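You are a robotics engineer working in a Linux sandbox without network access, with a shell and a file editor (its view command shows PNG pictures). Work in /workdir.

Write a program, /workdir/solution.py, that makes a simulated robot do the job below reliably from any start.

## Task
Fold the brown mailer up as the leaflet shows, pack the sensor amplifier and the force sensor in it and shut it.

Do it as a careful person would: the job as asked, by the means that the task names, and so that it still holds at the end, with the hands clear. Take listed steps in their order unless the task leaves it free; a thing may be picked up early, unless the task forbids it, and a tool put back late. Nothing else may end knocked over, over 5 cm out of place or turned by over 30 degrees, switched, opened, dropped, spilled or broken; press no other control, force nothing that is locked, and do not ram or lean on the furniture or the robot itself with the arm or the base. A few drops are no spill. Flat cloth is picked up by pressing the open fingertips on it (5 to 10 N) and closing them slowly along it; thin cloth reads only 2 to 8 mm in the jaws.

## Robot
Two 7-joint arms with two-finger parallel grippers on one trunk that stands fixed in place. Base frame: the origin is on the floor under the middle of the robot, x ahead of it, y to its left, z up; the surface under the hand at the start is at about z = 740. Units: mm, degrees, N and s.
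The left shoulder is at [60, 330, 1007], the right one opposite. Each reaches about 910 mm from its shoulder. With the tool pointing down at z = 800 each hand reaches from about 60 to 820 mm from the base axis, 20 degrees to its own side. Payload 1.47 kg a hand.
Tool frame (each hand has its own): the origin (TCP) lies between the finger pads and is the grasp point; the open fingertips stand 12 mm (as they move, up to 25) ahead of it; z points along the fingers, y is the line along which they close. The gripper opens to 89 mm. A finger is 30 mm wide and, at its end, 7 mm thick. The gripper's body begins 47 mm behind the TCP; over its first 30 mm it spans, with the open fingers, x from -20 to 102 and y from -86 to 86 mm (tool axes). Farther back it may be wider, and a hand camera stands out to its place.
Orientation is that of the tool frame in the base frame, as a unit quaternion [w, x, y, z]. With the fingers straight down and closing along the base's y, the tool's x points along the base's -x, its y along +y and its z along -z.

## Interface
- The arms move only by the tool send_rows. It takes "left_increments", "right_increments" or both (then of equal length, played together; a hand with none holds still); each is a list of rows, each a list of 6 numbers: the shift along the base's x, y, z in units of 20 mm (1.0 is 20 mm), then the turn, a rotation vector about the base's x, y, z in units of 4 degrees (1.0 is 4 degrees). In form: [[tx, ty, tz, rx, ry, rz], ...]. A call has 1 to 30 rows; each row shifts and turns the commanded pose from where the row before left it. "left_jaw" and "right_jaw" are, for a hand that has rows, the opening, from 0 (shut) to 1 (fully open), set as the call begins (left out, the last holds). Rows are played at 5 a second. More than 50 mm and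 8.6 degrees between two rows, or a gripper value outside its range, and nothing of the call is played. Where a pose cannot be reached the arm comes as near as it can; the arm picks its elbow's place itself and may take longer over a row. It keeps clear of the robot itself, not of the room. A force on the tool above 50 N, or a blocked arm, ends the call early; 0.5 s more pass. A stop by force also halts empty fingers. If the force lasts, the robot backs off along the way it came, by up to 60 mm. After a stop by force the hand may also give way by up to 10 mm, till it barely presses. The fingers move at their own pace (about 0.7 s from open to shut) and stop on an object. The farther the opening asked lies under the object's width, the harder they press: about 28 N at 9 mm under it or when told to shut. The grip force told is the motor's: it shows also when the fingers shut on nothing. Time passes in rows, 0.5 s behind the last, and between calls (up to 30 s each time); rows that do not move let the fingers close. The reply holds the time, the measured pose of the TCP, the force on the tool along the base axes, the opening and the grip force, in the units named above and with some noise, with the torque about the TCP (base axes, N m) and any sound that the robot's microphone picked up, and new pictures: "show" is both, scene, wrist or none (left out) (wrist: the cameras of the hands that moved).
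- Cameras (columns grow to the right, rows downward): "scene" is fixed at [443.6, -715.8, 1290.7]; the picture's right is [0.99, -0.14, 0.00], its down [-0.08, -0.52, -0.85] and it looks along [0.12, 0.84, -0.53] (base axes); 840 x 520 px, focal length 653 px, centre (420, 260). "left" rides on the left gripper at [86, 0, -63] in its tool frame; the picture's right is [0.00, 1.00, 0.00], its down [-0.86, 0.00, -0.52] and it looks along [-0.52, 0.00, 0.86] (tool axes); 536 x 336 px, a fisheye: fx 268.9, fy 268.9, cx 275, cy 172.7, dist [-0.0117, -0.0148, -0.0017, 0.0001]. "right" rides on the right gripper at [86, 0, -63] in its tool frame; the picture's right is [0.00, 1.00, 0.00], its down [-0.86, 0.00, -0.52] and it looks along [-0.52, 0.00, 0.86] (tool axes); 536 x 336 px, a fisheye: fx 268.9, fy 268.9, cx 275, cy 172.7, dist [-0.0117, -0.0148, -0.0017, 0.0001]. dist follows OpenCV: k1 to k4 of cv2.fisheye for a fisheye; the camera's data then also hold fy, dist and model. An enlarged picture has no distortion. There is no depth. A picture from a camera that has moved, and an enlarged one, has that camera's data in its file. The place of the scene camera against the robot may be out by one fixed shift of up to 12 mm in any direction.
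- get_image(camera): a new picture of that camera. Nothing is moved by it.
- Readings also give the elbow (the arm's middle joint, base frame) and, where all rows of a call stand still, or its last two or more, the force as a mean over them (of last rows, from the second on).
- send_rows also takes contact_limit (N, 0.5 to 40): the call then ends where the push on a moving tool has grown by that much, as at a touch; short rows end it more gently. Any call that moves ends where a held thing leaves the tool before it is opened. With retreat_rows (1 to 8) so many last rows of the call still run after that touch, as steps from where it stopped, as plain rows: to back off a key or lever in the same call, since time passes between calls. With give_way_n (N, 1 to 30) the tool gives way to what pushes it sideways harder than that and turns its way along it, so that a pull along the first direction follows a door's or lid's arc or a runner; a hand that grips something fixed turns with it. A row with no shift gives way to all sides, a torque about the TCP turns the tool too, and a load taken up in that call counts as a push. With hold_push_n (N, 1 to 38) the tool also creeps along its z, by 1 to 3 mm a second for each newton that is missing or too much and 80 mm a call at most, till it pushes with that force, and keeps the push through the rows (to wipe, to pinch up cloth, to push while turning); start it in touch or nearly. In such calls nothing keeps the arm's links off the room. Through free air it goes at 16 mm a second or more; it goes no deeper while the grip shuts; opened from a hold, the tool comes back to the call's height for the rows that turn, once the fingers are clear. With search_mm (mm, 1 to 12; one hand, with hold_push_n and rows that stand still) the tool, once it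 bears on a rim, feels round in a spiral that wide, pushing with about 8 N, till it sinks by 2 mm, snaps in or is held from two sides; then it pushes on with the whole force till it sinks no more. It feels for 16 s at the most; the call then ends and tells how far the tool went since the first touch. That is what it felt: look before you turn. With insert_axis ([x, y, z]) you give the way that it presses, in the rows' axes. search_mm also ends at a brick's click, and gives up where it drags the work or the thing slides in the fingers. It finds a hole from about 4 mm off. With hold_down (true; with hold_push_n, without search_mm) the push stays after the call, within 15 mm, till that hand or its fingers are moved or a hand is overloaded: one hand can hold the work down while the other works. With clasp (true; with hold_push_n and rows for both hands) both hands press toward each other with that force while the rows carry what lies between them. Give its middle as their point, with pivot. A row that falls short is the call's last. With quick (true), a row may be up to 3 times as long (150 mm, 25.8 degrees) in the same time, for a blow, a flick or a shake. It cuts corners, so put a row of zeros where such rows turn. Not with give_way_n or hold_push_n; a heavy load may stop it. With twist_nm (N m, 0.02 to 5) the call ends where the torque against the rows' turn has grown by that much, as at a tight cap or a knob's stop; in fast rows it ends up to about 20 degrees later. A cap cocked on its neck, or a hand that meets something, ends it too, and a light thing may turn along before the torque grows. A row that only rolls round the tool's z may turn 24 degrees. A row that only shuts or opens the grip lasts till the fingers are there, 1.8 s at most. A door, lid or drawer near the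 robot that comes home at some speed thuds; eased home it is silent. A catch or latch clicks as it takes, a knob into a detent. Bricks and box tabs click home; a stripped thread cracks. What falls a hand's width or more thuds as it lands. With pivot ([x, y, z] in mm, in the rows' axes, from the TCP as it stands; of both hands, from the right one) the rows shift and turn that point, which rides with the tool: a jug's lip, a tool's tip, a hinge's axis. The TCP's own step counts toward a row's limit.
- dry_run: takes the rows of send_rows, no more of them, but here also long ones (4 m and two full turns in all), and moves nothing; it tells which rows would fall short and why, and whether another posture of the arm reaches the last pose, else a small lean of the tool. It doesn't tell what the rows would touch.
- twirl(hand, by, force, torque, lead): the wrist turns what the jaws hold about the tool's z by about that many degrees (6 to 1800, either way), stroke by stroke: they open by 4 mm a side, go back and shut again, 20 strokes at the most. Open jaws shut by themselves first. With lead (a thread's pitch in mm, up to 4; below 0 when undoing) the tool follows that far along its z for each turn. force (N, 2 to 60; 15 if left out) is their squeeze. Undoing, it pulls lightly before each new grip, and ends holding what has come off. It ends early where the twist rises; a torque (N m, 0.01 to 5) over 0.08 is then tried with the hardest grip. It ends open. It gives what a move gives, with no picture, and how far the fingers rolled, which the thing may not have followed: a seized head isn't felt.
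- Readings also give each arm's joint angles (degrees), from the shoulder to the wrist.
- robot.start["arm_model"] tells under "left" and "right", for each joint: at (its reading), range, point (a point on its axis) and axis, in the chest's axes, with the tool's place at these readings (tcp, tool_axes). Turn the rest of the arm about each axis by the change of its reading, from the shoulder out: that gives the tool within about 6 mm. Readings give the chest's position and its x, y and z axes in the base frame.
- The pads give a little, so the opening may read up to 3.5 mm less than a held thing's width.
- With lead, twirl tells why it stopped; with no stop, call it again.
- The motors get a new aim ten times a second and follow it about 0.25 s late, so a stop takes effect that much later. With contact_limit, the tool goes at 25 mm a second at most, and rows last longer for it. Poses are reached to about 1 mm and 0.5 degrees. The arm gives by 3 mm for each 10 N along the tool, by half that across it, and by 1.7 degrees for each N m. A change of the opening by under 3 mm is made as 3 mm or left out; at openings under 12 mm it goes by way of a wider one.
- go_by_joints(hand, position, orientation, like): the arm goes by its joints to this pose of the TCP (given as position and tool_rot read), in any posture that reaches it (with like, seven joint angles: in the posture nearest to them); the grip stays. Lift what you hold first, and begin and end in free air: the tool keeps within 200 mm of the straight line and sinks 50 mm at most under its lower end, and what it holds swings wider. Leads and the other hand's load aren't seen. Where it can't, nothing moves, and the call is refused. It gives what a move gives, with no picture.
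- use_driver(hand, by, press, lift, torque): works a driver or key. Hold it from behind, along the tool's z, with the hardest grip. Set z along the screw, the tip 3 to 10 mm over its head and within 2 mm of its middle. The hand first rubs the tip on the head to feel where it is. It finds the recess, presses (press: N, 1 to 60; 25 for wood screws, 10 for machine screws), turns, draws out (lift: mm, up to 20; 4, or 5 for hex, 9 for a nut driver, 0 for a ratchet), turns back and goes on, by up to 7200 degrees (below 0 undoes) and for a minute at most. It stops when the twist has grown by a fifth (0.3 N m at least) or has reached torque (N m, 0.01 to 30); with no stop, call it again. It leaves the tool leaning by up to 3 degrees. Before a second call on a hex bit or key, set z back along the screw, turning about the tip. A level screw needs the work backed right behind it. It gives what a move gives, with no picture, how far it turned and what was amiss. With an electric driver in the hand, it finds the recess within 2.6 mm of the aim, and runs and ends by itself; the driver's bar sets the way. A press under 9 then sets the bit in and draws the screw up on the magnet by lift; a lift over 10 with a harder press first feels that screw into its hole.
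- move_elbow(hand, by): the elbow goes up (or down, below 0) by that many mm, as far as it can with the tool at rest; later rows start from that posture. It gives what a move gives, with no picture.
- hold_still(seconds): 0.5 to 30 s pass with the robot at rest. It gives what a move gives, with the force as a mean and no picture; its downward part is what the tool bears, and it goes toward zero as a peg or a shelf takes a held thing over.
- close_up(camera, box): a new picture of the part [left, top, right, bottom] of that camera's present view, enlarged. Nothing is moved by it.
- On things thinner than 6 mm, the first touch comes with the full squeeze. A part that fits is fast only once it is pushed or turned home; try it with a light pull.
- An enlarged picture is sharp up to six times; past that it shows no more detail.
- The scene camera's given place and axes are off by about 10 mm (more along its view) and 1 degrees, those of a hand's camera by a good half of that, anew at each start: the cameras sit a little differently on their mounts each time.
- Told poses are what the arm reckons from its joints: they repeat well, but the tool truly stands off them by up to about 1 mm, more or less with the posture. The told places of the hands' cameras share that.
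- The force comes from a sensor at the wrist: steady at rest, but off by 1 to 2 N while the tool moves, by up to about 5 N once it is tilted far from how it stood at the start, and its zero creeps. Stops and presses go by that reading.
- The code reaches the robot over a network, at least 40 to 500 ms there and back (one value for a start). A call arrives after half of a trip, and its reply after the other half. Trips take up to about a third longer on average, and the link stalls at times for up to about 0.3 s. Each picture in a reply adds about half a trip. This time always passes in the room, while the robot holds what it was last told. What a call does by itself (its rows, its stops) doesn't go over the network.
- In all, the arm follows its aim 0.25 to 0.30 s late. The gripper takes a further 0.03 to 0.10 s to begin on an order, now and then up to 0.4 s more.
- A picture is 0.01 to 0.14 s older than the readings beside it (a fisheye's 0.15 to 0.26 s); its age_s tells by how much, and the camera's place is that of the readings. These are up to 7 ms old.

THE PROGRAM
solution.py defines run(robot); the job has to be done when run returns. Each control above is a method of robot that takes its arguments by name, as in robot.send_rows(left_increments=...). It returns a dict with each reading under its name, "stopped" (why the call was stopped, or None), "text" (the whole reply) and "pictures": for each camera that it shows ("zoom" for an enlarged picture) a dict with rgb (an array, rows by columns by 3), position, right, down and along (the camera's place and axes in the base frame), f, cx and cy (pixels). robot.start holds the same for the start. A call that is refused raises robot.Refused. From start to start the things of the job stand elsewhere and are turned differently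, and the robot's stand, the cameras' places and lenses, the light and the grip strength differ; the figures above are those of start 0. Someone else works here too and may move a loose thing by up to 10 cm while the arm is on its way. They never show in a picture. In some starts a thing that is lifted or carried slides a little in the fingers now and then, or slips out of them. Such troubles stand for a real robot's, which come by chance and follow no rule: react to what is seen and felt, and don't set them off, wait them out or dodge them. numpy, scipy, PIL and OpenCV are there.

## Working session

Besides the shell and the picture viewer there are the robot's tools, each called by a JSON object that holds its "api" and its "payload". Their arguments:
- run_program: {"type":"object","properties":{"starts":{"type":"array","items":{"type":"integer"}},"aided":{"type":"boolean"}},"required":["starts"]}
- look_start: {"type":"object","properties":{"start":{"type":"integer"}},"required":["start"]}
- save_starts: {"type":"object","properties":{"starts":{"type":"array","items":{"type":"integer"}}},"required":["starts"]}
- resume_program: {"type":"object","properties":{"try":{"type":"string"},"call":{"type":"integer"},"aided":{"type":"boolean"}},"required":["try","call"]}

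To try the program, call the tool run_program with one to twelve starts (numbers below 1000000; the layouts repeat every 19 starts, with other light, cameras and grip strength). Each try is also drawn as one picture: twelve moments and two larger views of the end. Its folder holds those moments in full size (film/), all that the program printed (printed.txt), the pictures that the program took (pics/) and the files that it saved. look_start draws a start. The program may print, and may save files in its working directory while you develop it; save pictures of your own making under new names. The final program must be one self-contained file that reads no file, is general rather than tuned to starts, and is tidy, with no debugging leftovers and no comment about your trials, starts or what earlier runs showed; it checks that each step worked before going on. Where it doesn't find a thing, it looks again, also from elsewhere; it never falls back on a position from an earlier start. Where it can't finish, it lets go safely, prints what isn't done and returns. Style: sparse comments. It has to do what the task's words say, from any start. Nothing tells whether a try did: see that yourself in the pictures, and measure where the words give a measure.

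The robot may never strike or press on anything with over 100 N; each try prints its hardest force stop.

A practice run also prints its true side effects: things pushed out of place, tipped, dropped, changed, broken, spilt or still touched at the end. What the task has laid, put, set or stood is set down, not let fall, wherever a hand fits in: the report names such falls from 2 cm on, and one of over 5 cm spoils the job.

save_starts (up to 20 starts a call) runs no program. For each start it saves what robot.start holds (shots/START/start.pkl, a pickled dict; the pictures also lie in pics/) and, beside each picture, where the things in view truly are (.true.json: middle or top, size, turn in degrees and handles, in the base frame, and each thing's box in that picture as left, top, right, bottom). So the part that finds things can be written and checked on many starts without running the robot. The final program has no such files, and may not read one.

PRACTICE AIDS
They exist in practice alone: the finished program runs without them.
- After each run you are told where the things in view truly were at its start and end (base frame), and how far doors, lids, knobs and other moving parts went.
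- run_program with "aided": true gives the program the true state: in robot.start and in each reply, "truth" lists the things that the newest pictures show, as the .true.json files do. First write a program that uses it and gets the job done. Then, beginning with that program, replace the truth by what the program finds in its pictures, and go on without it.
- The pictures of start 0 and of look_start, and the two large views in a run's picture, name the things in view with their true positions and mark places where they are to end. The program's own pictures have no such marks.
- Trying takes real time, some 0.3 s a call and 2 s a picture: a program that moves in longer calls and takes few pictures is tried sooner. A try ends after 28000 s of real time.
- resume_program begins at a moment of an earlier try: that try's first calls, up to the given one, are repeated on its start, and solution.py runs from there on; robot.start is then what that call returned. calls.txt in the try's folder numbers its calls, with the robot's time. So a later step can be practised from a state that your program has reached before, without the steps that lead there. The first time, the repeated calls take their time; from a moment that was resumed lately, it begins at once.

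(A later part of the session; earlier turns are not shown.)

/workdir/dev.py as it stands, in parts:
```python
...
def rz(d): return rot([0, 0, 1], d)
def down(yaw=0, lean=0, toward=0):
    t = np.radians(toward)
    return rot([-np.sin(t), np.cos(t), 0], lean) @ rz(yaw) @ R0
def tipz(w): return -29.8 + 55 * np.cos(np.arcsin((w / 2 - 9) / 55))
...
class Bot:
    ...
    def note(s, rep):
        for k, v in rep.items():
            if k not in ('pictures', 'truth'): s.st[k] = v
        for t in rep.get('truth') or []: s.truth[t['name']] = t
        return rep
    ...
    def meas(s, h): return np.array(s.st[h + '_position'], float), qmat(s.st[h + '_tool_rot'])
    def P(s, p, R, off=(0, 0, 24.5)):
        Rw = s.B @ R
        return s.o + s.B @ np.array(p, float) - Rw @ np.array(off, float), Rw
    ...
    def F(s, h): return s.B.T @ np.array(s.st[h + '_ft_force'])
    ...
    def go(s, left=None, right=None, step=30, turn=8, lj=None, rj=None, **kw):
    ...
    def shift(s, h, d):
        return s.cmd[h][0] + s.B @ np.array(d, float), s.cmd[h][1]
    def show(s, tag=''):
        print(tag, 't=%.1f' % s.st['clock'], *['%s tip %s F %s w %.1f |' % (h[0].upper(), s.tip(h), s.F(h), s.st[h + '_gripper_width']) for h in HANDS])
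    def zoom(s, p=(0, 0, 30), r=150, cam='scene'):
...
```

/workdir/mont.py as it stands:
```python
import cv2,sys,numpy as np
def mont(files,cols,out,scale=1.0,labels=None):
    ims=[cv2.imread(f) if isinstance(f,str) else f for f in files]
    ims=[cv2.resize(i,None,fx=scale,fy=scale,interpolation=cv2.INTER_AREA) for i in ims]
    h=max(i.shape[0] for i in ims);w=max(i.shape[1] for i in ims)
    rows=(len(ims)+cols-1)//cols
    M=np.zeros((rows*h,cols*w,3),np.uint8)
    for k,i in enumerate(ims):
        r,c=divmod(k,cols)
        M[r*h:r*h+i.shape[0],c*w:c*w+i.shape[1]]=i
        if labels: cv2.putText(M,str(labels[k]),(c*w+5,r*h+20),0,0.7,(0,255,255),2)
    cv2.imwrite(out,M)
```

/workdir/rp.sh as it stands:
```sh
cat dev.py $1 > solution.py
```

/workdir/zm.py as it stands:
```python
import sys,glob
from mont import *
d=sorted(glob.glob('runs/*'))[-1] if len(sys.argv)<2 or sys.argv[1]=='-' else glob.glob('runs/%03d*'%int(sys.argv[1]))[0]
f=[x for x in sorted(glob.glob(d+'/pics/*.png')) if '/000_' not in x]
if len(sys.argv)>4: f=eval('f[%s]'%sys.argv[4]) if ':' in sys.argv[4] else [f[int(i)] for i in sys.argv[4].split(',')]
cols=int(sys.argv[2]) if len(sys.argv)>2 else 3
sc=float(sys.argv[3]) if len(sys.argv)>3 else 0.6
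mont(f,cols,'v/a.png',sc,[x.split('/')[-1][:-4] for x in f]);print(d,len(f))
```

{"api": "run_program", "payload": {"starts": [1], "aided": true}}

```text
start 1: the program ran to its end; ended at 16 s after 10 calls; force stops 0; side effects: mailer is still touched; picture: runs/008_start1/film.png
truly, at the start (base frame, mm): brown mailer middle [486.0, -100.0, 741.0], turned -88.0 degrees; sensor amplifier middle [630.0, 66.0, 748.0], turned -7.0 degrees; brown mailer inside top [490.0, -100.0, 742.0], turned -88.0 degrees; force sensor middle [676.0, -336.0, 749.0], turned 129.0 degrees; brown mailer left inner wall middle [481.0, 71.0, 741.0], turned to -0.0 degrees (shut 90.0, open 0.0); brown mailer left wall top middle [482.0, 41.0, 741.0], turned to -0.0 degrees (shut 90.0, open 0.0); brown mailer left outer wall middle [483.0, 10.0, 741.0], turned to -0.0 degrees (shut 90.0, open 0.0); brown mailer left front ear middle [410.0, -4.0, 741.0], turned to -0.0 degrees (shut 90.0, open 0.0); red bridge middle [478.0, 280.0, 745.0], turned -75.0 degrees; brown mailer right front ear middle [416.0, -201.0, 741.0], turned to -0.0 degrees (shut 90.0, open 0.0); end cap middle [573.0, 250.0, 747.0], turned -90.0 degrees; brown mailer left back ear middle [556.0, 0.0, 741.0], turned to 0.0 degrees (shut 90.0, open 0.0); brown mailer right inner wall middle [491.0, -272.0, 741.0], turned to -0.0 degrees (shut 90.0, open 0.0); brown mailer right wall top middle [490.0, -242.0, 741.0], turned to -0.0 degrees (shut 90.0, open 0.0); brown mailer right outer wall middle [489.0, -210.0, 741.0], turned to -0.0 degrees (shut 90.0, open 0.0); end cap middle [573.0, 305.0, 747.0], turned -90.0 degrees
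truly, at the end (base frame, mm): brown mailer middle [490.0, -102.0, 741.0], turned -88.0 degrees; sensor amplifier middle [630.0, 66.0, 748.0], turned -7.0 degrees; brown mailer inside top [494.0, -102.0, 742.0], turned -88.0 degrees; force sensor middle [676.0, -336.0, 749.0], turned 129.0 degrees; brown mailer back wall middle [565.0, -100.0, 741.0], turned to 0.1 degrees (shut 90.0, open 0.0); brown mailer front wall middle [416.0, -105.0, 747.0], turned to 11.6 degrees (shut 90.0, open 0.0); brown mailer right front ear middle [421.0, -203.0, 746.0], turned to -0.0 degrees (shut 90.0, open 0.0); brown mailer right back ear middle [567.0, -198.0, 741.0], turned to 0.1 degrees (shut 90.0, open 0.0); brown mailer right outer wall middle [494.0, -212.0, 741.0], turned to 0.1 degrees (shut 90.0, open 0.0); brown mailer lid middle [639.0, -97.0, 741.0], turned to -0.0 degrees (shut 90.0, open 0.0); brown mailer left back ear middle [560.0, -2.0, 741.0], turned to 0.1 degrees (shut 90.0, open 0.0); brown mailer left outer wall middle [486.0, 8.0, 741.0], turned to 0.1 degrees (shut 90.0, open 0.0); brown mailer right wall top middle [495.0, -243.0, 741.0], turned to -0.0 degrees (shut 90.0, open 0.0); brown mailer left front ear middle [414.0, -7.0, 746.0], turned to -0.0 degrees (shut 90.0, open 0.0); brown mailer right lid wing middle [643.0, -191.0, 741.0], turned to 0.0 degrees (shut 90.0, open 0.0); brown mailer left lid wing middle [636.0, -3.0, 741.0], turned to 0.0 degrees (shut 90.0, open 0.0)
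truly, parts that move: brown mailer left inner wall turns from 90 (shut) to 0 (open) degrees: -0 at the start, -0 to -0 on the way, -0 at the end; brown mailer left wall top turns from 90 (shut) to 0 (open) degrees: -0 at the start, -0 to -0 on the way, -0 at the end; brown mailer left outer wall turns from 90 (shut) to 0 (open) degrees: -0 at the start, -0 to 0.1 on the way, 0.1 at the end; brown mailer left front ear turns from 90 (shut) to 0 (open) degrees: -0 at the start, -0 to -0 on the way, -0 at the end; brown mailer right front ear turns from 90 (shut) to 0 (open) degrees: -0 at the start, -0 to -0 on the way, -0 at the end; brown mailer left back ear turns from 90 (shut) to 0 (open) degrees: 0 at the start, 0 to 0.1 on the way, 0.1 at the end; brown mailer right inner wall turns from 90 (shut) to 0 (open) degrees: -0 at the start, -0 to -0 on the way, -0 at the end; brown mailer right wall top turns from 90 (shut) to 0 (open) degrees: -0 at the start, -0 to -0 on the way, -0 at the end
[-28.9  -0.  -22.6]
 t=9.4 L tip [ 27.6 -12.4   7.2] F [-3.8  4.2 20.3] w 0.0 | R tip [-79.9 -34.8   6.7] F [-0.1 -0.1  0.1] w 60.1 |
 t=11.1 L tip [ 27.7 -12.6   7.2] F [-3.6  3.9 20.2] w 0.0 | R tip [-77.6 -34.8  -0.7] F [ 0.2 -0.   0.2] w 60.1 |
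 t=12.7 L tip [ 28.3 -12.9   7.1] F [-2.3  2.9 19.5] w 0.0 | R tip [-70.9 -35.7  -2. ] F [-5.8 -1.5  3. ] w 61.2 |
-101.00813269917035 -35.78149013228114 0.13176941841504686
    front -0 ([488.0, -102.0, 741.0], -88.0, 0)
 t=14.4 L tip [ 30.5 -13.1   7.2] F [ 0.2  1.8 19.2] w 0.0 | R tip [-58.  -36.6  30.5] F [-6.7 -2.4  2.7] w 61.2 |
    front 34 ([490.0, -102.0, 741.0], -88.0, 0)
 t=15.4 L tip [ 30.6 -13.1   7.2] F [-0.   2.1 19.8] w 0.0 | R tip [-79.5 -34.9  31.1] F [-0.5 -0.3  0. ] w 60.1 |
    front 12 ([490.0, -102.0, 741.0], -88.0, 0)
```

```bash
cd /workdir
cat > e3.py <<'E'
def run(robot):
    b=Bot(robot); b.o=np.array([490,-102,740.]); b.B=rz(2)
    W=60; off=(0,-30,tipz(60))
    b.go(right=b.P((-115,-35,30),down(-90,40,180),off))
    b.go(right=b.P((-108,-35,6),down(-90,40,180),off),step=10)
    def pose(a,r=48):
        t=np.radians(a)
        return b.P((-46-r*np.cos(t)-np.sin(t),-35,1+r*np.sin(t)-np.cos(t)),down(-90,40,180),off)
    for a in (55,75,90,105,120,135):
        b.go(right=[pose(x) for x in range(a-45,a+1,9)]);b.show(a)
        b.zoom((-50,0,20),120)
        b.go(right=[pose(x) for x in range(a-9,a-46,-9)]);b.show()
        b.zoom((-50,0,20),120)
    b.r.hold_still(seconds=20)
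    b.zoom((-50,0,20),120)
E
sh rp.sh e3.py
```

```text
(no output)
```

{"api": "resume_program", "payload": {"try": "008_start1", "call": 10, "aided": true}}

```text
start 1: the program ran to its end; ended at 62 s after 29 calls; force stops 0; side effects: mailer is still touched; mailer front is still touched; picture: runs/009_start1/film.png
truly, at the start (base frame, mm): brown mailer middle [486.0, -100.0, 741.0], turned -88.0 degrees; sensor amplifier middle [630.0, 66.0, 748.0], turned -7.0 degrees; brown mailer inside top [490.0, -100.0, 742.0], turned -88.0 degrees; force sensor middle [676.0, -336.0, 749.0], turned 129.0 degrees; brown mailer left inner wall middle [481.0, 71.0, 741.0], turned to -0.0 degrees (shut 90.0, open 0.0); brown mailer left wall top middle [482.0, 41.0, 741.0], turned to -0.0 degrees (shut 90.0, open 0.0); brown mailer left outer wall middle [483.0, 10.0, 741.0], turned to -0.0 degrees (shut 90.0, open 0.0); brown mailer left front ear middle [410.0, -4.0, 741.0], turned to -0.0 degrees (shut 90.0, open 0.0); red bridge middle [478.0, 280.0, 745.0], turned -75.0 degrees; brown mailer right front ear middle [416.0, -201.0, 741.0], turned to -0.0 degrees (shut 90.0, open 0.0); end cap middle [573.0, 250.0, 747.0], turned -90.0 degrees; brown mailer left back ear middle [556.0, 0.0, 741.0], turned to 0.0 degrees (shut 90.0, open 0.0); brown mailer right inner wall middle [491.0, -272.0, 741.0], turned to -0.0 degrees (shut 90.0, open 0.0); brown mailer right wall top middle [490.0, -242.0, 741.0], turned to -0.0 degrees (shut 90.0, open 0.0); brown mailer right outer wall middle [489.0, -210.0, 741.0], turned to -0.0 degrees (shut 90.0, open 0.0); end cap middle [573.0, 305.0, 747.0], turned -90.0 degrees
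truly, at the end (base frame, mm): brown mailer middle [490.0, -103.0, 741.0], turned -88.0 degrees; sensor amplifier middle [630.0, 66.0, 748.0], turned -7.0 degrees; brown mailer inside top [494.0, -103.0, 742.0], turned -88.0 degrees; force sensor middle [676.0, -336.0, 749.0], turned 129.0 degrees; brown mailer back wall middle [565.0, -100.0, 741.0], turned to 0.1 degrees (shut 90.0, open 0.0); brown mailer front wall middle [444.0, -104.0, 770.0], turned to 88.5 degrees (shut 90.0, open 0.0); brown mailer right front ear middle [447.0, -203.0, 768.0], turned to -0.0 degrees (shut 90.0, open 0.0); brown mailer right back ear middle [567.0, -198.0, 741.0], turned to 0.1 degrees (shut 90.0, open 0.0); brown mailer right outer wall middle [494.0, -213.0, 741.0], turned to 0.1 degrees (shut 90.0, open 0.0); brown mailer lid middle [639.0, -97.0, 741.0], turned to -0.1 degrees (shut 90.0, open 0.0); brown mailer left back ear middle [560.0, -2.0, 741.0], turned to 0.1 degrees (shut 90.0, open 0.0); brown mailer left outer wall middle [486.0, 7.0, 741.0], turned to 0.1 degrees (shut 90.0, open 0.0); brown mailer left front ear middle [440.0, -6.0, 768.0], turned to -0.0 degrees (shut 90.0, open 0.0); brown mailer right wall top middle [496.0, -244.0, 741.0], turned to -0.0 degrees (shut 90.0, open 0.0); brown mailer right lid wing middle [643.0, -191.0, 741.0], turned to 0.0 degrees (shut 90.0, open 0.0); brown mailer left lid wing middle [636.0, -3.0, 741.0], turned to 0.0 degrees (shut 90.0, open 0.0)
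truly, parts that move: brown mailer left inner wall turns from 90 (shut) to 0 (open) degrees: -0 at the start, -0 to -0 on the way, -0 at the end; brown mailer left wall top turns from 90 (shut) to 0 (open) degrees: -0 at the start, -0 to -0 on the way, -0 at the end; brown mailer left outer wall turns from 90 (shut) to 0 (open) degrees: -0 at the start, -0 to 0.1 on the way, 0.1 at the end; brown mailer left front ear turns from 90 (shut) to 0 (open) degrees: -0 at the start, -0 to -0 on the way, -0 at the end; brown mailer right front ear turns from 90 (shut) to 0 (open) degrees: -0 at the start, -0 to -0 on the way, -0 at the end; brown mailer left back ear turns from 90 (shut) to 0 (open) degrees: 0 at the start, 0 to 0.1 on the way, 0.1 at the end; brown mailer right inner wall turns from 90 (shut) to 0 (open) degrees: -0 at the start, -0 to -0 on the way, -0 at the end; brown mailer right wall top turns from 90 (shut) to 0 (open) degrees: -0 at the start, -0 to -0 on the way, -0 at the end
55 t=20.4 L tip [ 26.8 -11.1   7.6] F [ 0.3  1.9 20.4] w 0.0 | R tip [-49.8 -35.   56.9] F [-2.4  0.7 -0.2] w 60.5 |
    back 7 front 40 ([491.0, -102.0, 746.0], -88.0, 7)
 t=22.4 L tip [ 26.7 -11.1   7.1] F [ 0.4  1.7 19.4] w 0.0 | R tip [-68.3 -34.4  25.5] F [-0.6  0.6  0.5] w 60.1 |
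    front 18 ([490.0, -102.0, 741.0], -88.0, 0)
75 t=24.4 L tip [ 26.8 -11.1   7.6] F [ 0.5  1.6 20.1] w 0.0 | R tip [-35.1 -34.8  63.6] F [-2.9  0.9 -0.2] w 60.5 |
    back 6 front 62 ([491.0, -102.0, 745.0], -88.0, 6)
 t=26.1 L tip [ 26.7 -11.2   7.1] F [ 0.6  1.3 19.3] w 0.0 | R tip [-62.8 -34.9  41.4] F [-0.3  0.   0.2] w 60.1 |
    front 34 ([490.0, -102.0, 741.0], -88.0, 0)
90 t=28.1 L tip [ 26.7 -11.2   7.1] F [ 0.6  1.3 19.3] w 0.0 | R tip [-22.3 -34.7  65.3] F [-1.9  1.1  0.5] w 60.5 |
    front 88 ([490.0, -103.0, 741.0], -88.0, 0)
 t=29.9 L tip [ 26.7 -11.2   7.1] F [ 0.5  1.2 19.4] w 0.0 | R tip [-55.6 -34.6  50.8] F [-0.5  0.5  0.5] w 60.1 |
    front 45 ([490.0, -103.0, 741.0], -88.0, 0)
105 t=31.9 L tip [ 26.7 -11.2   7. ] F [ 1.3  0.8 19.5] w 0.0 | R tip [-10.1 -34.9  64.4] F [-1.7  1.6  0. ] w 60.5 |
    front 102 ([490.0, -103.0, 741.0], -88.0, 0)
 t=33.8 L tip [ 26.7 -11.2   7.1] F [ 1.5  0.6 19.3] w 0.0 | R tip [-45.8 -34.7  59.2] F [-0.5  0.2  0. ] w 60.1 |
    front 60 ([490.0, -103.0, 741.0], -88.0, 0)
120 t=35.8 L tip [ 26.7 -11.2   7. ] F [ 1.2  0.7 19.6] w 0.0 | R tip [  1.9 -34.9  60.1] F [-1.5 -0.4  0.8] w 60.1 |
    front 118 ([490.0, -103.0, 741.0], -88.0, 0)
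 t=37.5 L tip [ 26.7 -11.2   7.1] F [ 1.6  0.6 19.3] w 0.0 | R tip [-34.3 -35.1  63.7] F [-0.6  0.   0.2] w 60.1 |
    front 74 ([490.0, -103.0, 741.0], -88.0, 0)
135 t=39.6 L tip [ 26.7 -11.2   7. ] F [ 1.3  0.7 19.4] w 0.0 | R tip [ 11.7 -35.2  52.4] F [-1.2 -0.6  1.7] w 60.1 |
    front 134 ([490.0, -103.0, 741.0], -88.0, 0)
 t=41.4 L tip [ 26.7 -11.2   7. ] F [ 1.4  0.7 19.3] w 0.0 | R tip [-22.  -35.2  65.6] F [-0.5  0.3  1. ] w 60.1 |
    front 88 ([490.0, -103.0, 741.0], -88.0, 0)
    front 88 ([490.0, -103.0, 741.0], -88.0, 0)
```

```bash
cd /workdir; cat > e3.py <<'E'
def run(robot):
    b=Bot(robot); b.o=np.array([490,-102,740.]); b.B=rz(2)
    W=60; off=(0,-30,tipz(60))
    b.go(left=[b.shift('left',(0,0,10)),b.P((20,60,20),down(180,25,70))])
    b.go(left=[b.cmd['left']]*8,hold_push_n=20,hold_down=True,insert_axis=[0,0,-1]);b.show()
    b.go(right=b.P((-115,-35,30),down(-90,40,180),off))
    b.go(right=b.P((-108,-35,6),down(-90,40,180),off),step=10)
    def pose(a,r=48):
        t=np.radians(a)
        return b.P((-46-r*np.cos(t)-np.sin(t),-35,1+r*np.sin(t)-np.cos(t)),down(-90,np.interp(a,[0,110,170],[40,40,10]),180),off)
    for a,dw in ((60,0),(90,0),(90,20),(120,0),(135,0),(150,0),(150,10),(165,0),(175,0)):
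        b.go(right=[pose(x) for x in np.linspace(5,a,a//12)])
        if dw: b.show(a); b.note(b.r.hold_still(seconds=dw))
        b.show(a)
        b.zoom((-50,0,20),120)
        b.go(right=[pose(x) for x in np.linspace(a,max(10,a-100),8)]+[b.P((-115,-35,10),down(-90,40,180),off)])
        b.zoom((-50,0,20),120)
    b.r.hold_still(seconds=30)
    b.zoom((-50,0,20),120)
E
sh rp.sh e3.py
```

```text
(no output)
```

{"api": "resume_program", "payload": {"try": "008_start1", "call": 10, "aided": true}}

```text
start 1: the program ran to its end; ended at 134 s after 45 calls; force stops 1, the hardest at 50 N; side effects: mailer is still touched; picture: runs/010_start1/film.png
truly, at the start (base frame, mm): brown mailer middle [486.0, -100.0, 741.0], turned -88.0 degrees; sensor amplifier middle [630.0, 66.0, 748.0], turned -7.0 degrees; brown mailer inside top [490.0, -100.0, 742.0], turned -88.0 degrees; force sensor middle [676.0, -336.0, 749.0], turned 129.0 degrees; brown mailer left inner wall middle [481.0, 71.0, 741.0], turned to -0.0 degrees (shut 90.0, open 0.0); brown mailer left wall top middle [482.0, 41.0, 741.0], turned to -0.0 degrees (shut 90.0, open 0.0); brown mailer left outer wall middle [483.0, 10.0, 741.0], turned to -0.0 degrees (shut 90.0, open 0.0); brown mailer left front ear middle [410.0, -4.0, 741.0], turned to -0.0 degrees (shut 90.0, open 0.0); red bridge middle [478.0, 280.0, 745.0], turned -75.0 degrees; brown mailer right front ear middle [416.0, -201.0, 741.0], turned to -0.0 degrees (shut 90.0, open 0.0); end cap middle [573.0, 250.0, 747.0], turned -90.0 degrees; brown mailer left back ear middle [556.0, 0.0, 741.0], turned to 0.0 degrees (shut 90.0, open 0.0); brown mailer right inner wall middle [491.0, -272.0, 741.0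], turned to -0.0 degrees (shut 90.0, open 0.0); brown mailer right wall top middle [490.0, -242.0, 741.0], turned to -0.0 degrees (shut 90.0, open 0.0); brown mailer right outer wall middle [489.0, -210.0, 741.0], turned to -0.0 degrees (shut 90.0, open 0.0); end cap middle [573.0, 305.0, 747.0], turned -90.0 degrees
truly, at the end (base frame, mm): brown mailer middle [515.0, -85.0, 741.0], turned -71.0 degrees; sensor amplifier middle [615.0, 108.0, 748.0], turned 23.0 degrees; brown mailer inside top [518.0, -83.0, 742.0], turned -71.0 degrees; force sensor middle [676.0, -336.0, 749.0], turned 129.0 degrees; brown mailer left outer wall middle [479.0, 19.0, 741.0], turned to 0.0 degrees (shut 90.0, open 0.0); brown mailer left back ear middle [553.0, 32.0, 741.0], turned to 0.3 degrees (shut 90.0, open 0.0); brown mailer back wall middle [586.0, -61.0, 741.0], turned to 0.0 degrees (shut 90.0, open 0.0); brown mailer front wall middle [470.0, -100.0, 770.0], turned to 86.8 degrees (shut 90.0, open 0.0); brown mailer left front ear middle [433.0, -10.0, 768.0], turned to -16.8 degrees (shut 90.0, open 0.0); brown mailer left wall top middle [469.0, 49.0, 741.0], turned to -0.0 degrees (shut 90.0, open 0.0); brown mailer right front ear middle [495.0, -194.0, 768.0], turned to -16.8 degrees (shut 90.0, open 0.0); brown mailer left inner wall middle [460.0, 78.0, 741.0], turned to -0.0 degrees (shut 90.0, open 0.0); brown mailer left lid wing middle [626.0, 52.0, 741.0], turned to 0.0 degrees (shut 90.0, open 0.0); brown mailer lid middle [656.0, -37.0, 741.0], turned to -0.0 degrees (shut 90.0, open 0.0); brown mailer right back ear middle [615.0, -154.0, 741.0], turned to 0.5 degrees (shut 90.0, open 0.0); brown mailer right outer wall middle [550.0, -189.0, 741.0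], turned to 0.0 degrees (shut 90.0, open 0.0)
truly, parts that move: brown mailer left inner wall turns from 90 (shut) to 0 (open) degrees: -0 at the start, -0 to -0 on the way, -0 at the end; brown mailer left wall top turns from 90 (shut) to 0 (open) degrees: -0 at the start, -0 to -0 on the way, -0 at the end; brown mailer left outer wall turns from 90 (shut) to 0 (open) degrees: -0 at the start, -0 to 0.1 on the way, 0 at the end; brown mailer left front ear turns from 90 (shut) to 0 (open) degrees: -0 at the start, -25.9 to -0 on the way, -16.8 at the end; brown mailer right front ear turns from 90 (shut) to 0 (open) degrees: -0 at the start, -25.9 to -0 on the way, -16.8 at the end; brown mailer left back ear turns from 90 (shut) to 0 (open) degrees: 0 at the start, 0 to 0.3 on the way, 0.3 at the end; brown mailer right inner wall turns from 90 (shut) to 0 (open) degrees: -0 at the start, -0 to -0 on the way, -0 at the end; brown mailer right wall top turns from 90 (shut) to 0 (open) degrees: -0 at the start, -0 to -0 on the way, -0 at the end
4.3  4.7 19.2] w 0.0 | R tip [-83.5 -33.1  31. ] F [-0.1 -0.1  0.4] w 60.1 |
60 t=24.0 L tip [19.9 60.3  4. ] F [-2.7  3.5 20.3] w 0.0 | R tip [-46.2 -35.2  59. ] F [-1.8 -0.4 -0.7] w 60.5 |
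    back 2 front 55 ([489.0, -78.0, 743.0], -88.0, 2)
    front 26 ([489.0, -78.0, 741.0], -88.0, 0)
90 t=29.0 L tip [20.3 60.   3.7] F [-1.6  2.7 19.2] w 0.0 | R tip [-22.4 -35.4  65.4] F [-1.8 -0.1 -0.9] w 60.5 |
    front 88 ([489.0, -78.0, 741.0], -88.0, 0)
    front 43 ([489.0, -78.0, 741.0], -88.0, 0)
90 t=33.8 L tip [20.4 59.9  3.6] F [-2.5  3.2 21.2] w 0.0 | R tip [-22.7 -34.9  65.9] F [-1.8  1.2  0. ] w 60.5 |
90 t=54.4 L tip [21.1 59.8  3.7] F [-0.9  2.3 20. ] w 0.0 | R tip [-22.8 -35.2  65.8] F [-1.6 -0.3  0.1] w 60.1 |
    front 86 ([490.0, -79.0, 741.0], -88.0, 0)
    front 49 ([490.0, -79.0, 741.0], -88.0, 0)
120 t=59.8 L tip [21.1 59.7  3.7] F [-1.1  2.3 20.5] w 0.0 | R tip [  3.  -35.6  57.3] F [-1.9 -0.   0.7] w 60.1 |
    front 117 ([490.0, -79.0, 741.0], -88.0, 0)
    front 59 ([490.0, -79.0, 741.0], -88.0, 0)
135 t=65.4 L tip [21.2 59.7  3.7] F [-1.1  2.1 20. ] w 0.0 | R tip [ 13.9 -35.2  46.5] F [-1.7  0.2  0.8] w 60.5 |
    front 132 ([490.0, -79.0, 741.0], -88.0, 0)
    front 61 ([490.0, -79.0, 741.0], -88.0, 0)
150 t=71.6 L tip [21.6 59.4  3.7] F [ 0.3  1.1 18.8] w 0.0 | R tip [ 22.9 -34.2  35.1] F [-4.7 -0.6  5. ] w 60.7 |
    front 145 Rfe -11 Lfe -11 ([491.0, -79.0, 741.0], -87.0, 0)
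    Rfe -1 front 64 Lfe -1 ([491.0, -79.0, 741.0], -87.0, 0)
150 t=78.0 L tip [21.8 59.   3.7] F [-0.1  0.6 19. ] w 0.0 | R tip [ 23.7 -34.1  34.8] F [-2.9 -0.2  4.8] w 60.5 |
150 t=88.6 L tip [22.  59.   3.7] F [ 0.1  0.6 19. ] w 0.0 | R tip [ 24.2 -34.2  34.4] F [-2.3  0.1  3.6] w 60.5 |
    front 145 Rfe -14 Lfe -14 ([492.0, -79.0, 741.0], -87.0, 0)
    Rfe -3 front 86 Lfe -3 ([492.0, -79.0, 741.0], -87.0, 0)
SHORT right 8.9 1.0 []
165 t=95.0 L tip [22.4 59.2  3.5] F [ 1.7  0.6 19.8] w 0.0 | R tip [ 28.7 -33.6  26.2] F [-9.8 -3.9 14. ] w 62.0 |
    front 150 Rfe -26 Lfe -26 ([493.0, -80.0, 741.0], -86.0, 0)
    Rfe -5 front 45 Lfe -4 ([492.0, -80.0, 741.0], -86.0, 0)
STOP stopped in row 2 (right hand): the force on the tool passed its limit at 50 N (the reading
175 t=99.0 L tip [22.9 58.4  4.8] F [-1.5 -0.   5.6] w 0.0 | R tip [-83.6 -38.   17.3] F [-6.3 -1.5 11.8] w 64.9 |
    Rfe -11 front 66 Lfe -11 ([495.0, -80.0, 741.0], -85.0, 0)
    front 87 Lfe -17 Rfe -17 ([515.0, -85.0, 741.0], -71.0, 0)
    front 87 Lfe -17 Rfe -17 ([515.0, -85.0, 741.0], -71.0, 0)
```

```bash
cd /workdir; cat > e3.py <<'E'
def run(robot):
    b=Bot(robot); b.o=np.array([490,-102,740.]); b.B=rz(2)
    W=60; off=(0,-30,tipz(60))
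    b.go(right=b.P((-115,-35,30),down(-90,40,180),off))
    b.go(right=b.P((-108,-35,6),down(-90,40,180),off),step=10)
    def pose(a,r=48):
        t=np.radians(a)
        return b.P((-46-r*np.cos(t)-np.sin(t),-35,1+r*np.sin(t)-np.cos(t)),down(-90,np.interp(a,[0,110,170],[40,40,10]),180),off)
    b.go(right=[pose(x) for x in np.linspace(5,65,5)])
    b.go(right=b.shift('right',(-50,0,-10)))
    b.go(rj=0)
    off=(0,6,24.5)
    for a,dw in ((90,0),(90,0),(105,0),(120,0),(120,0),(120,10),(135,0),(135,0),(135,10),(142,0),(142,30)):
        b.go(right=[b.P((-115,-35,14),down(-90,40,180),off)]+[pose(x) for x in np.linspace(20,a,a//12)])
        if dw: b.note(b.r.hold_still(seconds=dw))
        print(a,dw,b.F('right'),end='')
        b.zoom((-50,0,20),120)
        b.go(right=[pose(x) for x in np.linspace(a,max(20,a-100),8)]+[b.P((-115,-35,14),down(-90,40,180),off)])
        b.zoom((-50,0,20),120)
    for i in range(3):
        b.r.hold_still(seconds=30)
        b.zoom((-50,0,20),120)
E
sh rp.sh e3.py
```

```text
(no output)
```

{"api": "resume_program", "payload": {"try": "008_start1", "call": 10, "aided": true}}

```text
start 1: the program ran to its end; ended at 231 s after 59 calls; force stops 0; side effects: mailer is still touched; picture: runs/011_start1/film.png
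truly, at the start (base frame, mm): brown mailer middle [486.0, -100.0, 741.0], turned -88.0 degrees; sensor amplifier middle [630.0, 66.0, 748.0], turned -7.0 degrees; brown mailer inside top [490.0, -100.0, 742.0], turned -88.0 degrees; force sensor middle [676.0, -336.0, 749.0], turned 129.0 degrees; brown mailer left inner wall middle [481.0, 71.0, 741.0], turned to -0.0 degrees (shut 90.0, open 0.0); brown mailer left wall top middle [482.0, 41.0, 741.0], turned to -0.0 degrees (shut 90.0, open 0.0); brown mailer left outer wall middle [483.0, 10.0, 741.0], turned to -0.0 degrees (shut 90.0, open 0.0); brown mailer left front ear middle [410.0, -4.0, 741.0], turned to -0.0 degrees (shut 90.0, open 0.0); red bridge middle [478.0, 280.0, 745.0], turned -75.0 degrees; brown mailer right front ear middle [416.0, -201.0, 741.0], turned to -0.0 degrees (shut 90.0, open 0.0); end cap middle [573.0, 250.0, 747.0], turned -90.0 degrees; brown mailer left back ear middle [556.0, 0.0, 741.0], turned to 0.0 degrees (shut 90.0, open 0.0); brown mailer right inner wall middle [491.0, -272.0, 741.0], turned to -0.0 degrees (shut 90.0, open 0.0); brown mailer right wall top middle [490.0, -242.0, 741.0], turned to -0.0 degrees (shut 90.0, open 0.0); brown mailer right outer wall middle [489.0, -210.0, 741.0], turned to -0.0 degrees (shut 90.0, open 0.0); end cap middle [573.0, 305.0, 747.0], turned -90.0 degrees
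truly, at the end (base frame, mm): brown mailer middle [490.0, -103.0, 741.0], turned -88.0 degrees; sensor amplifier middle [630.0, 66.0, 748.0], turned -7.0 degrees; brown mailer inside top [494.0, -103.0, 742.0], turned -88.0 degrees; force sensor middle [676.0, -336.0, 749.0], turned 129.0 degrees; brown mailer back wall middle [566.0, -100.0, 741.0], turned to 0.1 degrees (shut 90.0, open 0.0); brown mailer front wall middle [441.0, -105.0, 769.0], turned to 82.6 degrees (shut 90.0, open 0.0); brown mailer right back ear middle [568.0, -199.0, 741.0], turned to 0.1 degrees (shut 90.0, open 0.0); brown mailer right front ear middle [445.0, -204.0, 768.0], turned to -1.1 degrees (shut 90.0, open 0.0); brown mailer right outer wall middle [495.0, -213.0, 741.0], turned to 0.0 degrees (shut 90.0, open 0.0); brown mailer lid middle [639.0, -97.0, 741.0], turned to -0.1 degrees (shut 90.0, open 0.0); brown mailer left back ear middle [560.0, -2.0, 741.0], turned to 0.1 degrees (shut 90.0, open 0.0); brown mailer left outer wall middle [486.0, 7.0, 741.0], turned to 0.0 degrees (shut 90.0, open 0.0); brown mailer right wall top middle [496.0, -245.0, 741.0], turned to -0.0 degrees (shut 90.0, open 0.0); brown mailer left front ear middle [437.0, -7.0, 768.0], turned to -1.1 degrees (shut 90.0, open 0.0); brown mailer right lid wing middle [643.0, -191.0, 741.0], turned to -0.0 degrees (shut 90.0, open 0.0); brown mailer left lid wing middle [636.0, -4.0, 741.0], turned to -0.0 degrees (shut 90.0, open 0.0)
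truly, parts that move: brown mailer left inner wall turns from 90 (shut) to 0 (open) degrees: -0 at the start, -0 to -0 on the way, -0 at the end; brown mailer left wall top turns from 90 (shut) to 0 (open) degrees: -0 at the start, -0 to -0 on the way, -0 at the end; brown mailer left outer wall turns from 90 (shut) to 0 (open) degrees: -0 at the start, -0 to 0.2 on the way, 0 at the end; brown mailer left front ear turns from 90 (shut) to 0 (open) degrees: -0 at the start, -3.1 to -0 on the way, -1.1 at the end; brown mailer right front ear turns from 90 (shut) to 0 (open) degrees: -0 at the start, -3.1 to -0 on the way, -1.1 at the end; brown mailer left back ear turns from 90 (shut) to 0 (open) degrees: 0 at the start, 0 to 0.1 on the way, 0.1 at the end; brown mailer right inner wall turns from 90 (shut) to 0 (open) degrees: -0 at the start, -0 to -0 on the way, -0 at the end; brown mailer right wall top turns from 90 (shut) to 0 (open) degrees: -0 at the start, -0 to -0 on the way, -0 at the end
90 0 [-2.   1.6  1.1]    front 88 ([491.0, -103.0, 741.0], -88.0, 0)
    front 33 ([491.0, -103.0, 741.0], -88.0, 0)
90 0 [-1.6  1.2  1.7]    front 87 ([491.0, -103.0, 741.0], -88.0, 0)
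    front 35 ([491.0, -103.0, 741.0], -88.0, 0)
105 0 [-2.2  0.5 -0.1]    front 102 ([491.0, -103.0, 741.0], -88.0, 0)
    front 38 ([491.0, -103.0, 741.0], -88.0, 0)
120 0 [-2.   0.3  0.4]    front 117 ([491.0, -103.0, 741.0], -88.0, 0)
    front 45 ([491.0, -103.0, 741.0], -88.0, 0)
120 0 [-1.6  1.1 -0.4]    front 118 ([491.0, -103.0, 741.0], -88.0, 0)
    front 48 ([491.0, -103.0, 741.0], -88.0, 0)
120 10 [-1.  -0.3  0.9]    front 117 ([491.0, -103.0, 741.0], -88.0, 0)
    front 51 ([491.0, -103.0, 741.0], -88.0, 0)
135 0 [-1.7  0.5  0.7]    front 132 ([491.0, -103.0, 741.0], -88.0, 0)
    front 71 ([491.0, -103.0, 741.0], -88.0, 0)
135 0 [-1.2 -0.1  0.9]    front 132 ([491.0, -103.0, 741.0], -88.0, 0)
    front 73 ([491.0, -103.0, 741.0], -88.0, 0)
135 10 [-1.2 -0.3  0.7]    front 133 ([491.0, -103.0, 741.0], -88.0, 0)
    front 79 ([491.0, -103.0, 741.0], -88.0, 0)
142 0 [-2.8  0.2  1.2]    front 139 Rfe -3 Lfe -3 ([491.0, -103.0, 741.0], -88.0, 0)
    front 80 Rfe -1 Lfe -1 ([491.0, -103.0, 741.0], -88.0, 0)
142 30 [-1.4  0.   1.8]    front 139 Rfe -3 Lfe -3 ([491.0, -103.0, 741.0], -88.0, 0)
    front 83 Rfe -1 Lfe -1 ([491.0, -103.0, 741.0], -88.0, 0)
    front 83 Rfe -1 Lfe -1 ([491.0, -103.0, 741.0], -88.0, 0)
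    front 83 Rfe -1 Lfe -1 ([491.0, -103.0, 741.0], -88.0, 0)
    front 83 Rfe -1 Lfe -1 ([490.0, -103.0, 741.0], -88.0, 0)
```

```bash
cd /workdir
cat > e4.py <<'E'
import pickle
def run(robot):
    b=Bot(robot); b.o=np.array([480,-50,740.])
    b.go(left=[b.P((0,200,250),down(90)),b.P((0,200,250),down(180,20,90)),b.P((0,180,240),down(270,59,90))],right=b.P((0,-50,200),down(0)))
    out=[]
    for yaw,w in ((0,89),(-90,89),(-270,89),(-270,50),(-270,0)):
        b.go(right=[b.P((0,-50,200),down(y)) for y in ([-180,yaw] if (yaw,w)==(-270,89) else [yaw])],rj=w)
        b.go(right=[b.cmd['right']]*3)
        r=robot.close_up(camera='left',box=[100,30,450,290])
        out.append((r['pictures']['zoom'],b.meas('right'),w))
    pickle.dump(out,open('grip.pkl','wb'))
E
sh rp.sh e4.py
```

```text
(no output)
```

{"api": "run_program", "payload": {"starts": [1], "aided": true}}

```text
start 1: the program ran to its end; ended at 27 s after 17 calls; force stops 0; side effects: none; picture: runs/012_start1/film.png
truly, at the start (base frame, mm): brown mailer middle [486.0, -100.0, 741.0], turned -88.0 degrees; sensor amplifier middle [630.0, 66.0, 748.0], turned -7.0 degrees; brown mailer inside top [490.0, -100.0, 742.0], turned -88.0 degrees; force sensor middle [676.0, -336.0, 749.0], turned 129.0 degrees; brown mailer left inner wall middle [481.0, 71.0, 741.0], turned to -0.0 degrees (shut 90.0, open 0.0); brown mailer left wall top middle [482.0, 41.0, 741.0], turned to -0.0 degrees (shut 90.0, open 0.0); brown mailer left outer wall middle [483.0, 10.0, 741.0], turned to -0.0 degrees (shut 90.0, open 0.0); brown mailer left front ear middle [410.0, -4.0, 741.0], turned to -0.0 degrees (shut 90.0, open 0.0); red bridge middle [478.0, 280.0, 745.0], turned -75.0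 degrees; brown mailer right front ear middle [416.0, -201.0, 741.0], turned to -0.0 degrees (shut 90.0, open 0.0); end cap middle [573.0, 250.0, 747.0], turned -90.0 degrees; brown mailer left back ear middle [556.0, 0.0, 741.0], turned to 0.0 degrees (shut 90.0, open 0.0); brown mailer right inner wall middle [491.0, -272.0, 741.0], turned to -0.0 degrees (shut 90.0, open 0.0); brown mailer right wall top middle [490.0, -242.0, 741.0], turned to -0.0 degrees (shut 90.0, open 0.0); brown mailer right outer wall middle [489.0, -210.0, 741.0], turned to -0.0 degrees (shut 90.0, open 0.0); end cap middle [573.0, 305.0, 747.0], turned -90.0 degrees
truly, at the end (base frame, mm): brown mailer middle [486.0, -100.0, 741.0], turned -88.0 degrees; sensor amplifier middle [630.0, 66.0, 748.0], turned -7.0 degrees; brown mailer inside top [490.0, -100.0, 742.0], turned -88.0 degrees; force sensor middle [676.0, -336.0, 749.0], turned 129.0 degrees; brown mailer front wall middle [411.0, -103.0, 741.0], turned to 0.0 degrees (shut 90.0, open 0.0); brown mailer back wall middle [561.0, -98.0, 741.0], turned to -0.0 degrees (shut 90.0, open 0.0); brown mailer left outer wall middle [483.0, 10.0, 741.0], turned to -0.0 degrees (shut 90.0, open 0.0); brown mailer right outer wall middle [489.0, -210.0, 741.0], turned to -0.0 degrees (shut 90.0, open 0.0); brown mailer left front ear middle [410.0, -4.0, 741.0], turned to -0.0 degrees (shut 90.0, open 0.0); brown mailer right front ear middle [416.0, -201.0, 741.0], turned to -0.0 degrees (shut 90.0, open 0.0); brown mailer left back ear middle [556.0, 0.0, 741.0], turned to 0.0 degrees (shut 90.0, open 0.0); brown mailer right back ear middle [562.0, -196.0, 741.0], turned to 0.0 degrees (shut 90.0, open 0.0); brown mailer left inner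 wall middle [481.0, 71.0, 741.0], turned to -0.0 degrees (shut 90.0, open 0.0); brown mailer left wall top middle [482.0, 41.0, 741.0], turned to -0.0 degrees (shut 90.0, open 0.0); brown mailer right wall top middle [490.0, -242.0, 741.0], turned to -0.0 degrees (shut 90.0, open 0.0); brown mailer lid middle [635.0, -96.0, 741.0], turned to -0.0 degrees (shut 90.0, open 0.0)
truly, parts that move: brown mailer left inner wall turns from 90 (shut) to 0 (open) degrees: -0 at the start, -0 to -0 on the way, -0 at the end; brown mailer left wall top turns from 90 (shut) to 0 (open) degrees: -0 at the start, -0 to -0 on the way, -0 at the end; brown mailer left outer wall turns from 90 (shut) to 0 (open) degrees: -0 at the start, -0 to -0 on the way, -0 at the end; brown mailer left front ear turns from 90 (shut) to 0 (open) degrees: -0 at the start, -0 to -0 on the way, -0 at the end; brown mailer right front ear turns from 90 (shut) to 0 (open) degrees: -0 at the start, -0 to -0 on the way, -0 at the end; brown mailer left back ear turns from 90 (shut) to 0 (open) degrees: 0 at the start, 0 to 0 on the way, 0 at the end; brown mailer right inner wall turns from 90 (shut) to 0 (open) degrees: -0 at the start, -0 to -0 on the way, -0 at the end; brown mailer right wall top turns from 90 (shut) to 0 (open) degrees: -0 at the start, -0 to -0 on the way, -0 at the end
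```

```bash
cd /workdir; cat > gr.py <<'E'
import pickle,numpy as np,cv2
from mont import mont
D=pickle.load(open('runs/012_start1/grip.pkl','rb'))
ims=[]
for k,(c,(p,R),w) in enumerate(D):
    if k==1: continue
    S=2.6
    a=np.arange(-110,115,1/S); z=np.arange(-190,35,1/S)
    A,Z=np.meshgrid(a,z)
    T=np.stack([A,0*A,Z] if k==0 else [0*A,A,Z],-1)
    d=p+T@R.T-c['position']
    zz=d@c['along']
    x=c['cx']+c['f']*(d@c['right'])/zz;y=c['cy']+c['f']*(d@c['down'])/zz
    im=cv2.remap(c['rgb'][...,::-1].copy(),x.astype('f4'),y.astype('f4'),1)
    im=((im/255.)**0.5*255).astype('u1')
    for g in range(-100,111,20):
        X=int((g+110)*S);cv2.line(im,(X,0),(X,999),(0,160,255),1);cv2.putText(im,str(g),(X,575),0,.35,(0,0,255))
    for g in range(-180,31,20):
        Y=int((g+190)*S);cv2.line(im,(0,Y),(999,Y),(0,160,255),1);cv2.putText(im,str(g),(0,Y),0,.35,(0,0,255))
    ims.append(im); print(R.T@(c['position']-p))
mont(ims,2,'v/a.png')
E
python3 gr.py
```

```text
[ -0.79479911 347.3991052   14.        ]
[-347.61758219    1.12496586   13.51114379]
[-347.61758219    1.12496586   13.51114379]
[-347.61758219    1.12496586   13.51114379]
```

View /workdir/v/a.png

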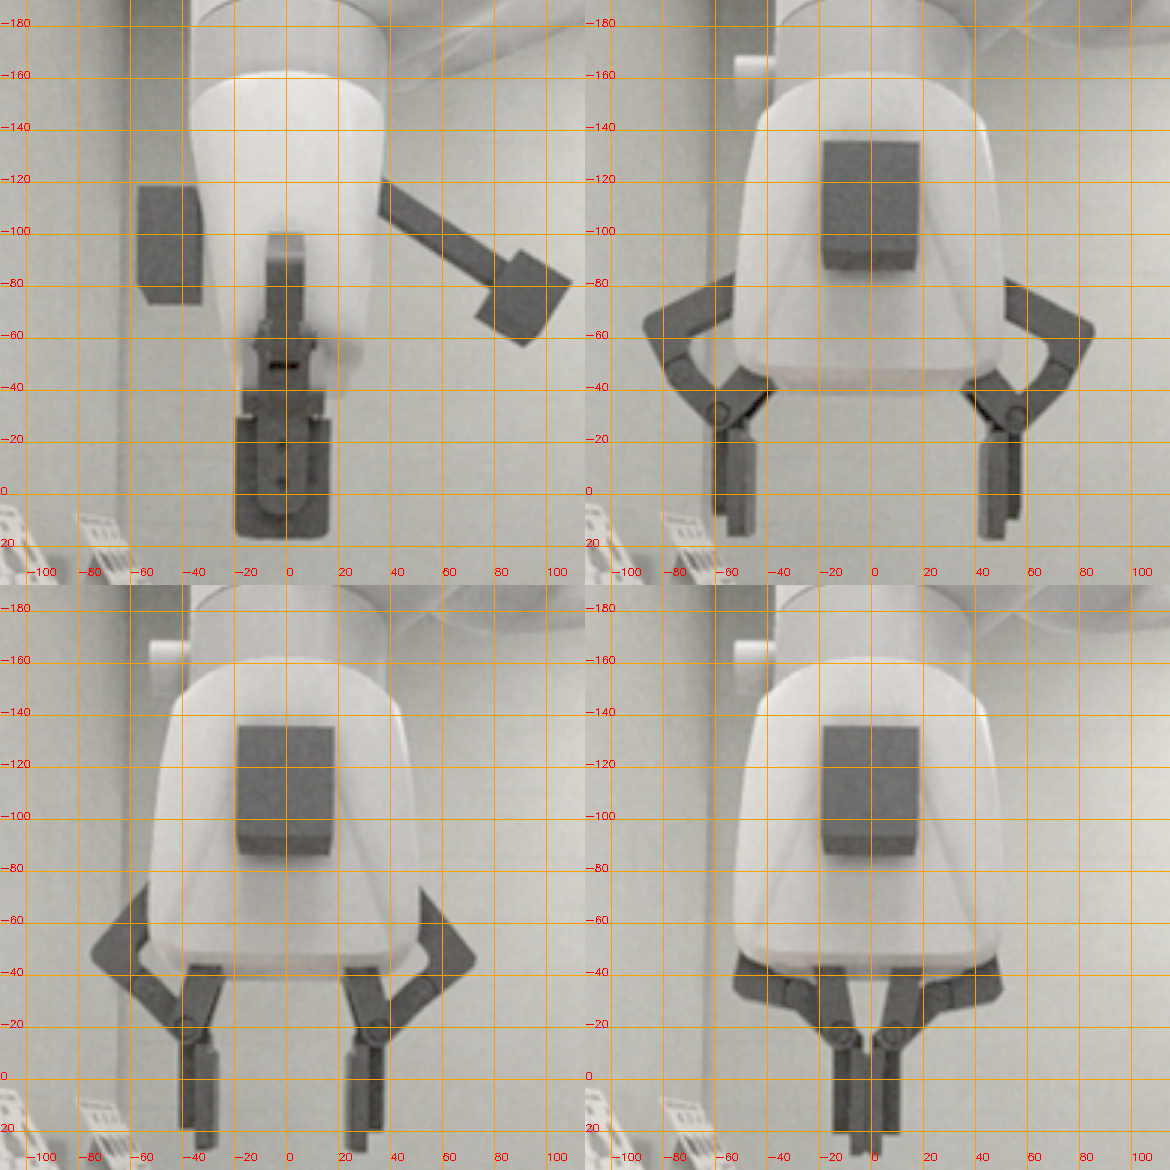

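```bash
cd /workdir
cat > rect.py <<'E'
import pickle,numpy as np,cv2
from mont import mont
ims=[]
S=[1,11,9,2,8,14]
for i in S:
    c=pickle.load(open(f'shots/{i}/start.pkl','rb'))['pictures']['scene']
    Y,X=np.meshgrid(np.arange(450,-450,-1.5),np.arange(900,250,-1.5))
    d=np.stack([X,Y,0*X+740],-1)-c['position'];z=d@c['along']
    im=cv2.remap(c['rgb'][...,::-1].copy(),(c['cx']+c['f']*(d@c['right'])/z).astype('f4'),(c['cy']+c['f']*(d@c['down'])/z).astype('f4'),1)
    for g in range(-400,401,100):
        x=int((450-g)/1.5);cv2.line(im,(x,0),(x,999),(0,160,255),1);cv2.putText(im,str(g),(x,430),0,.35,(0,0,255))
    for g in range(300,900,100):
        y=int((900-g)/1.5);cv2.line(im,(0,y),(999,y),(0,160,255),1);cv2.putText(im,str(g),(0,y),0,.35,(0,0,255))
    ims.append(im)
mont(ims,3,'v/a.png',1,S)
E
python3 rect.py
```

```text
(no output)
```

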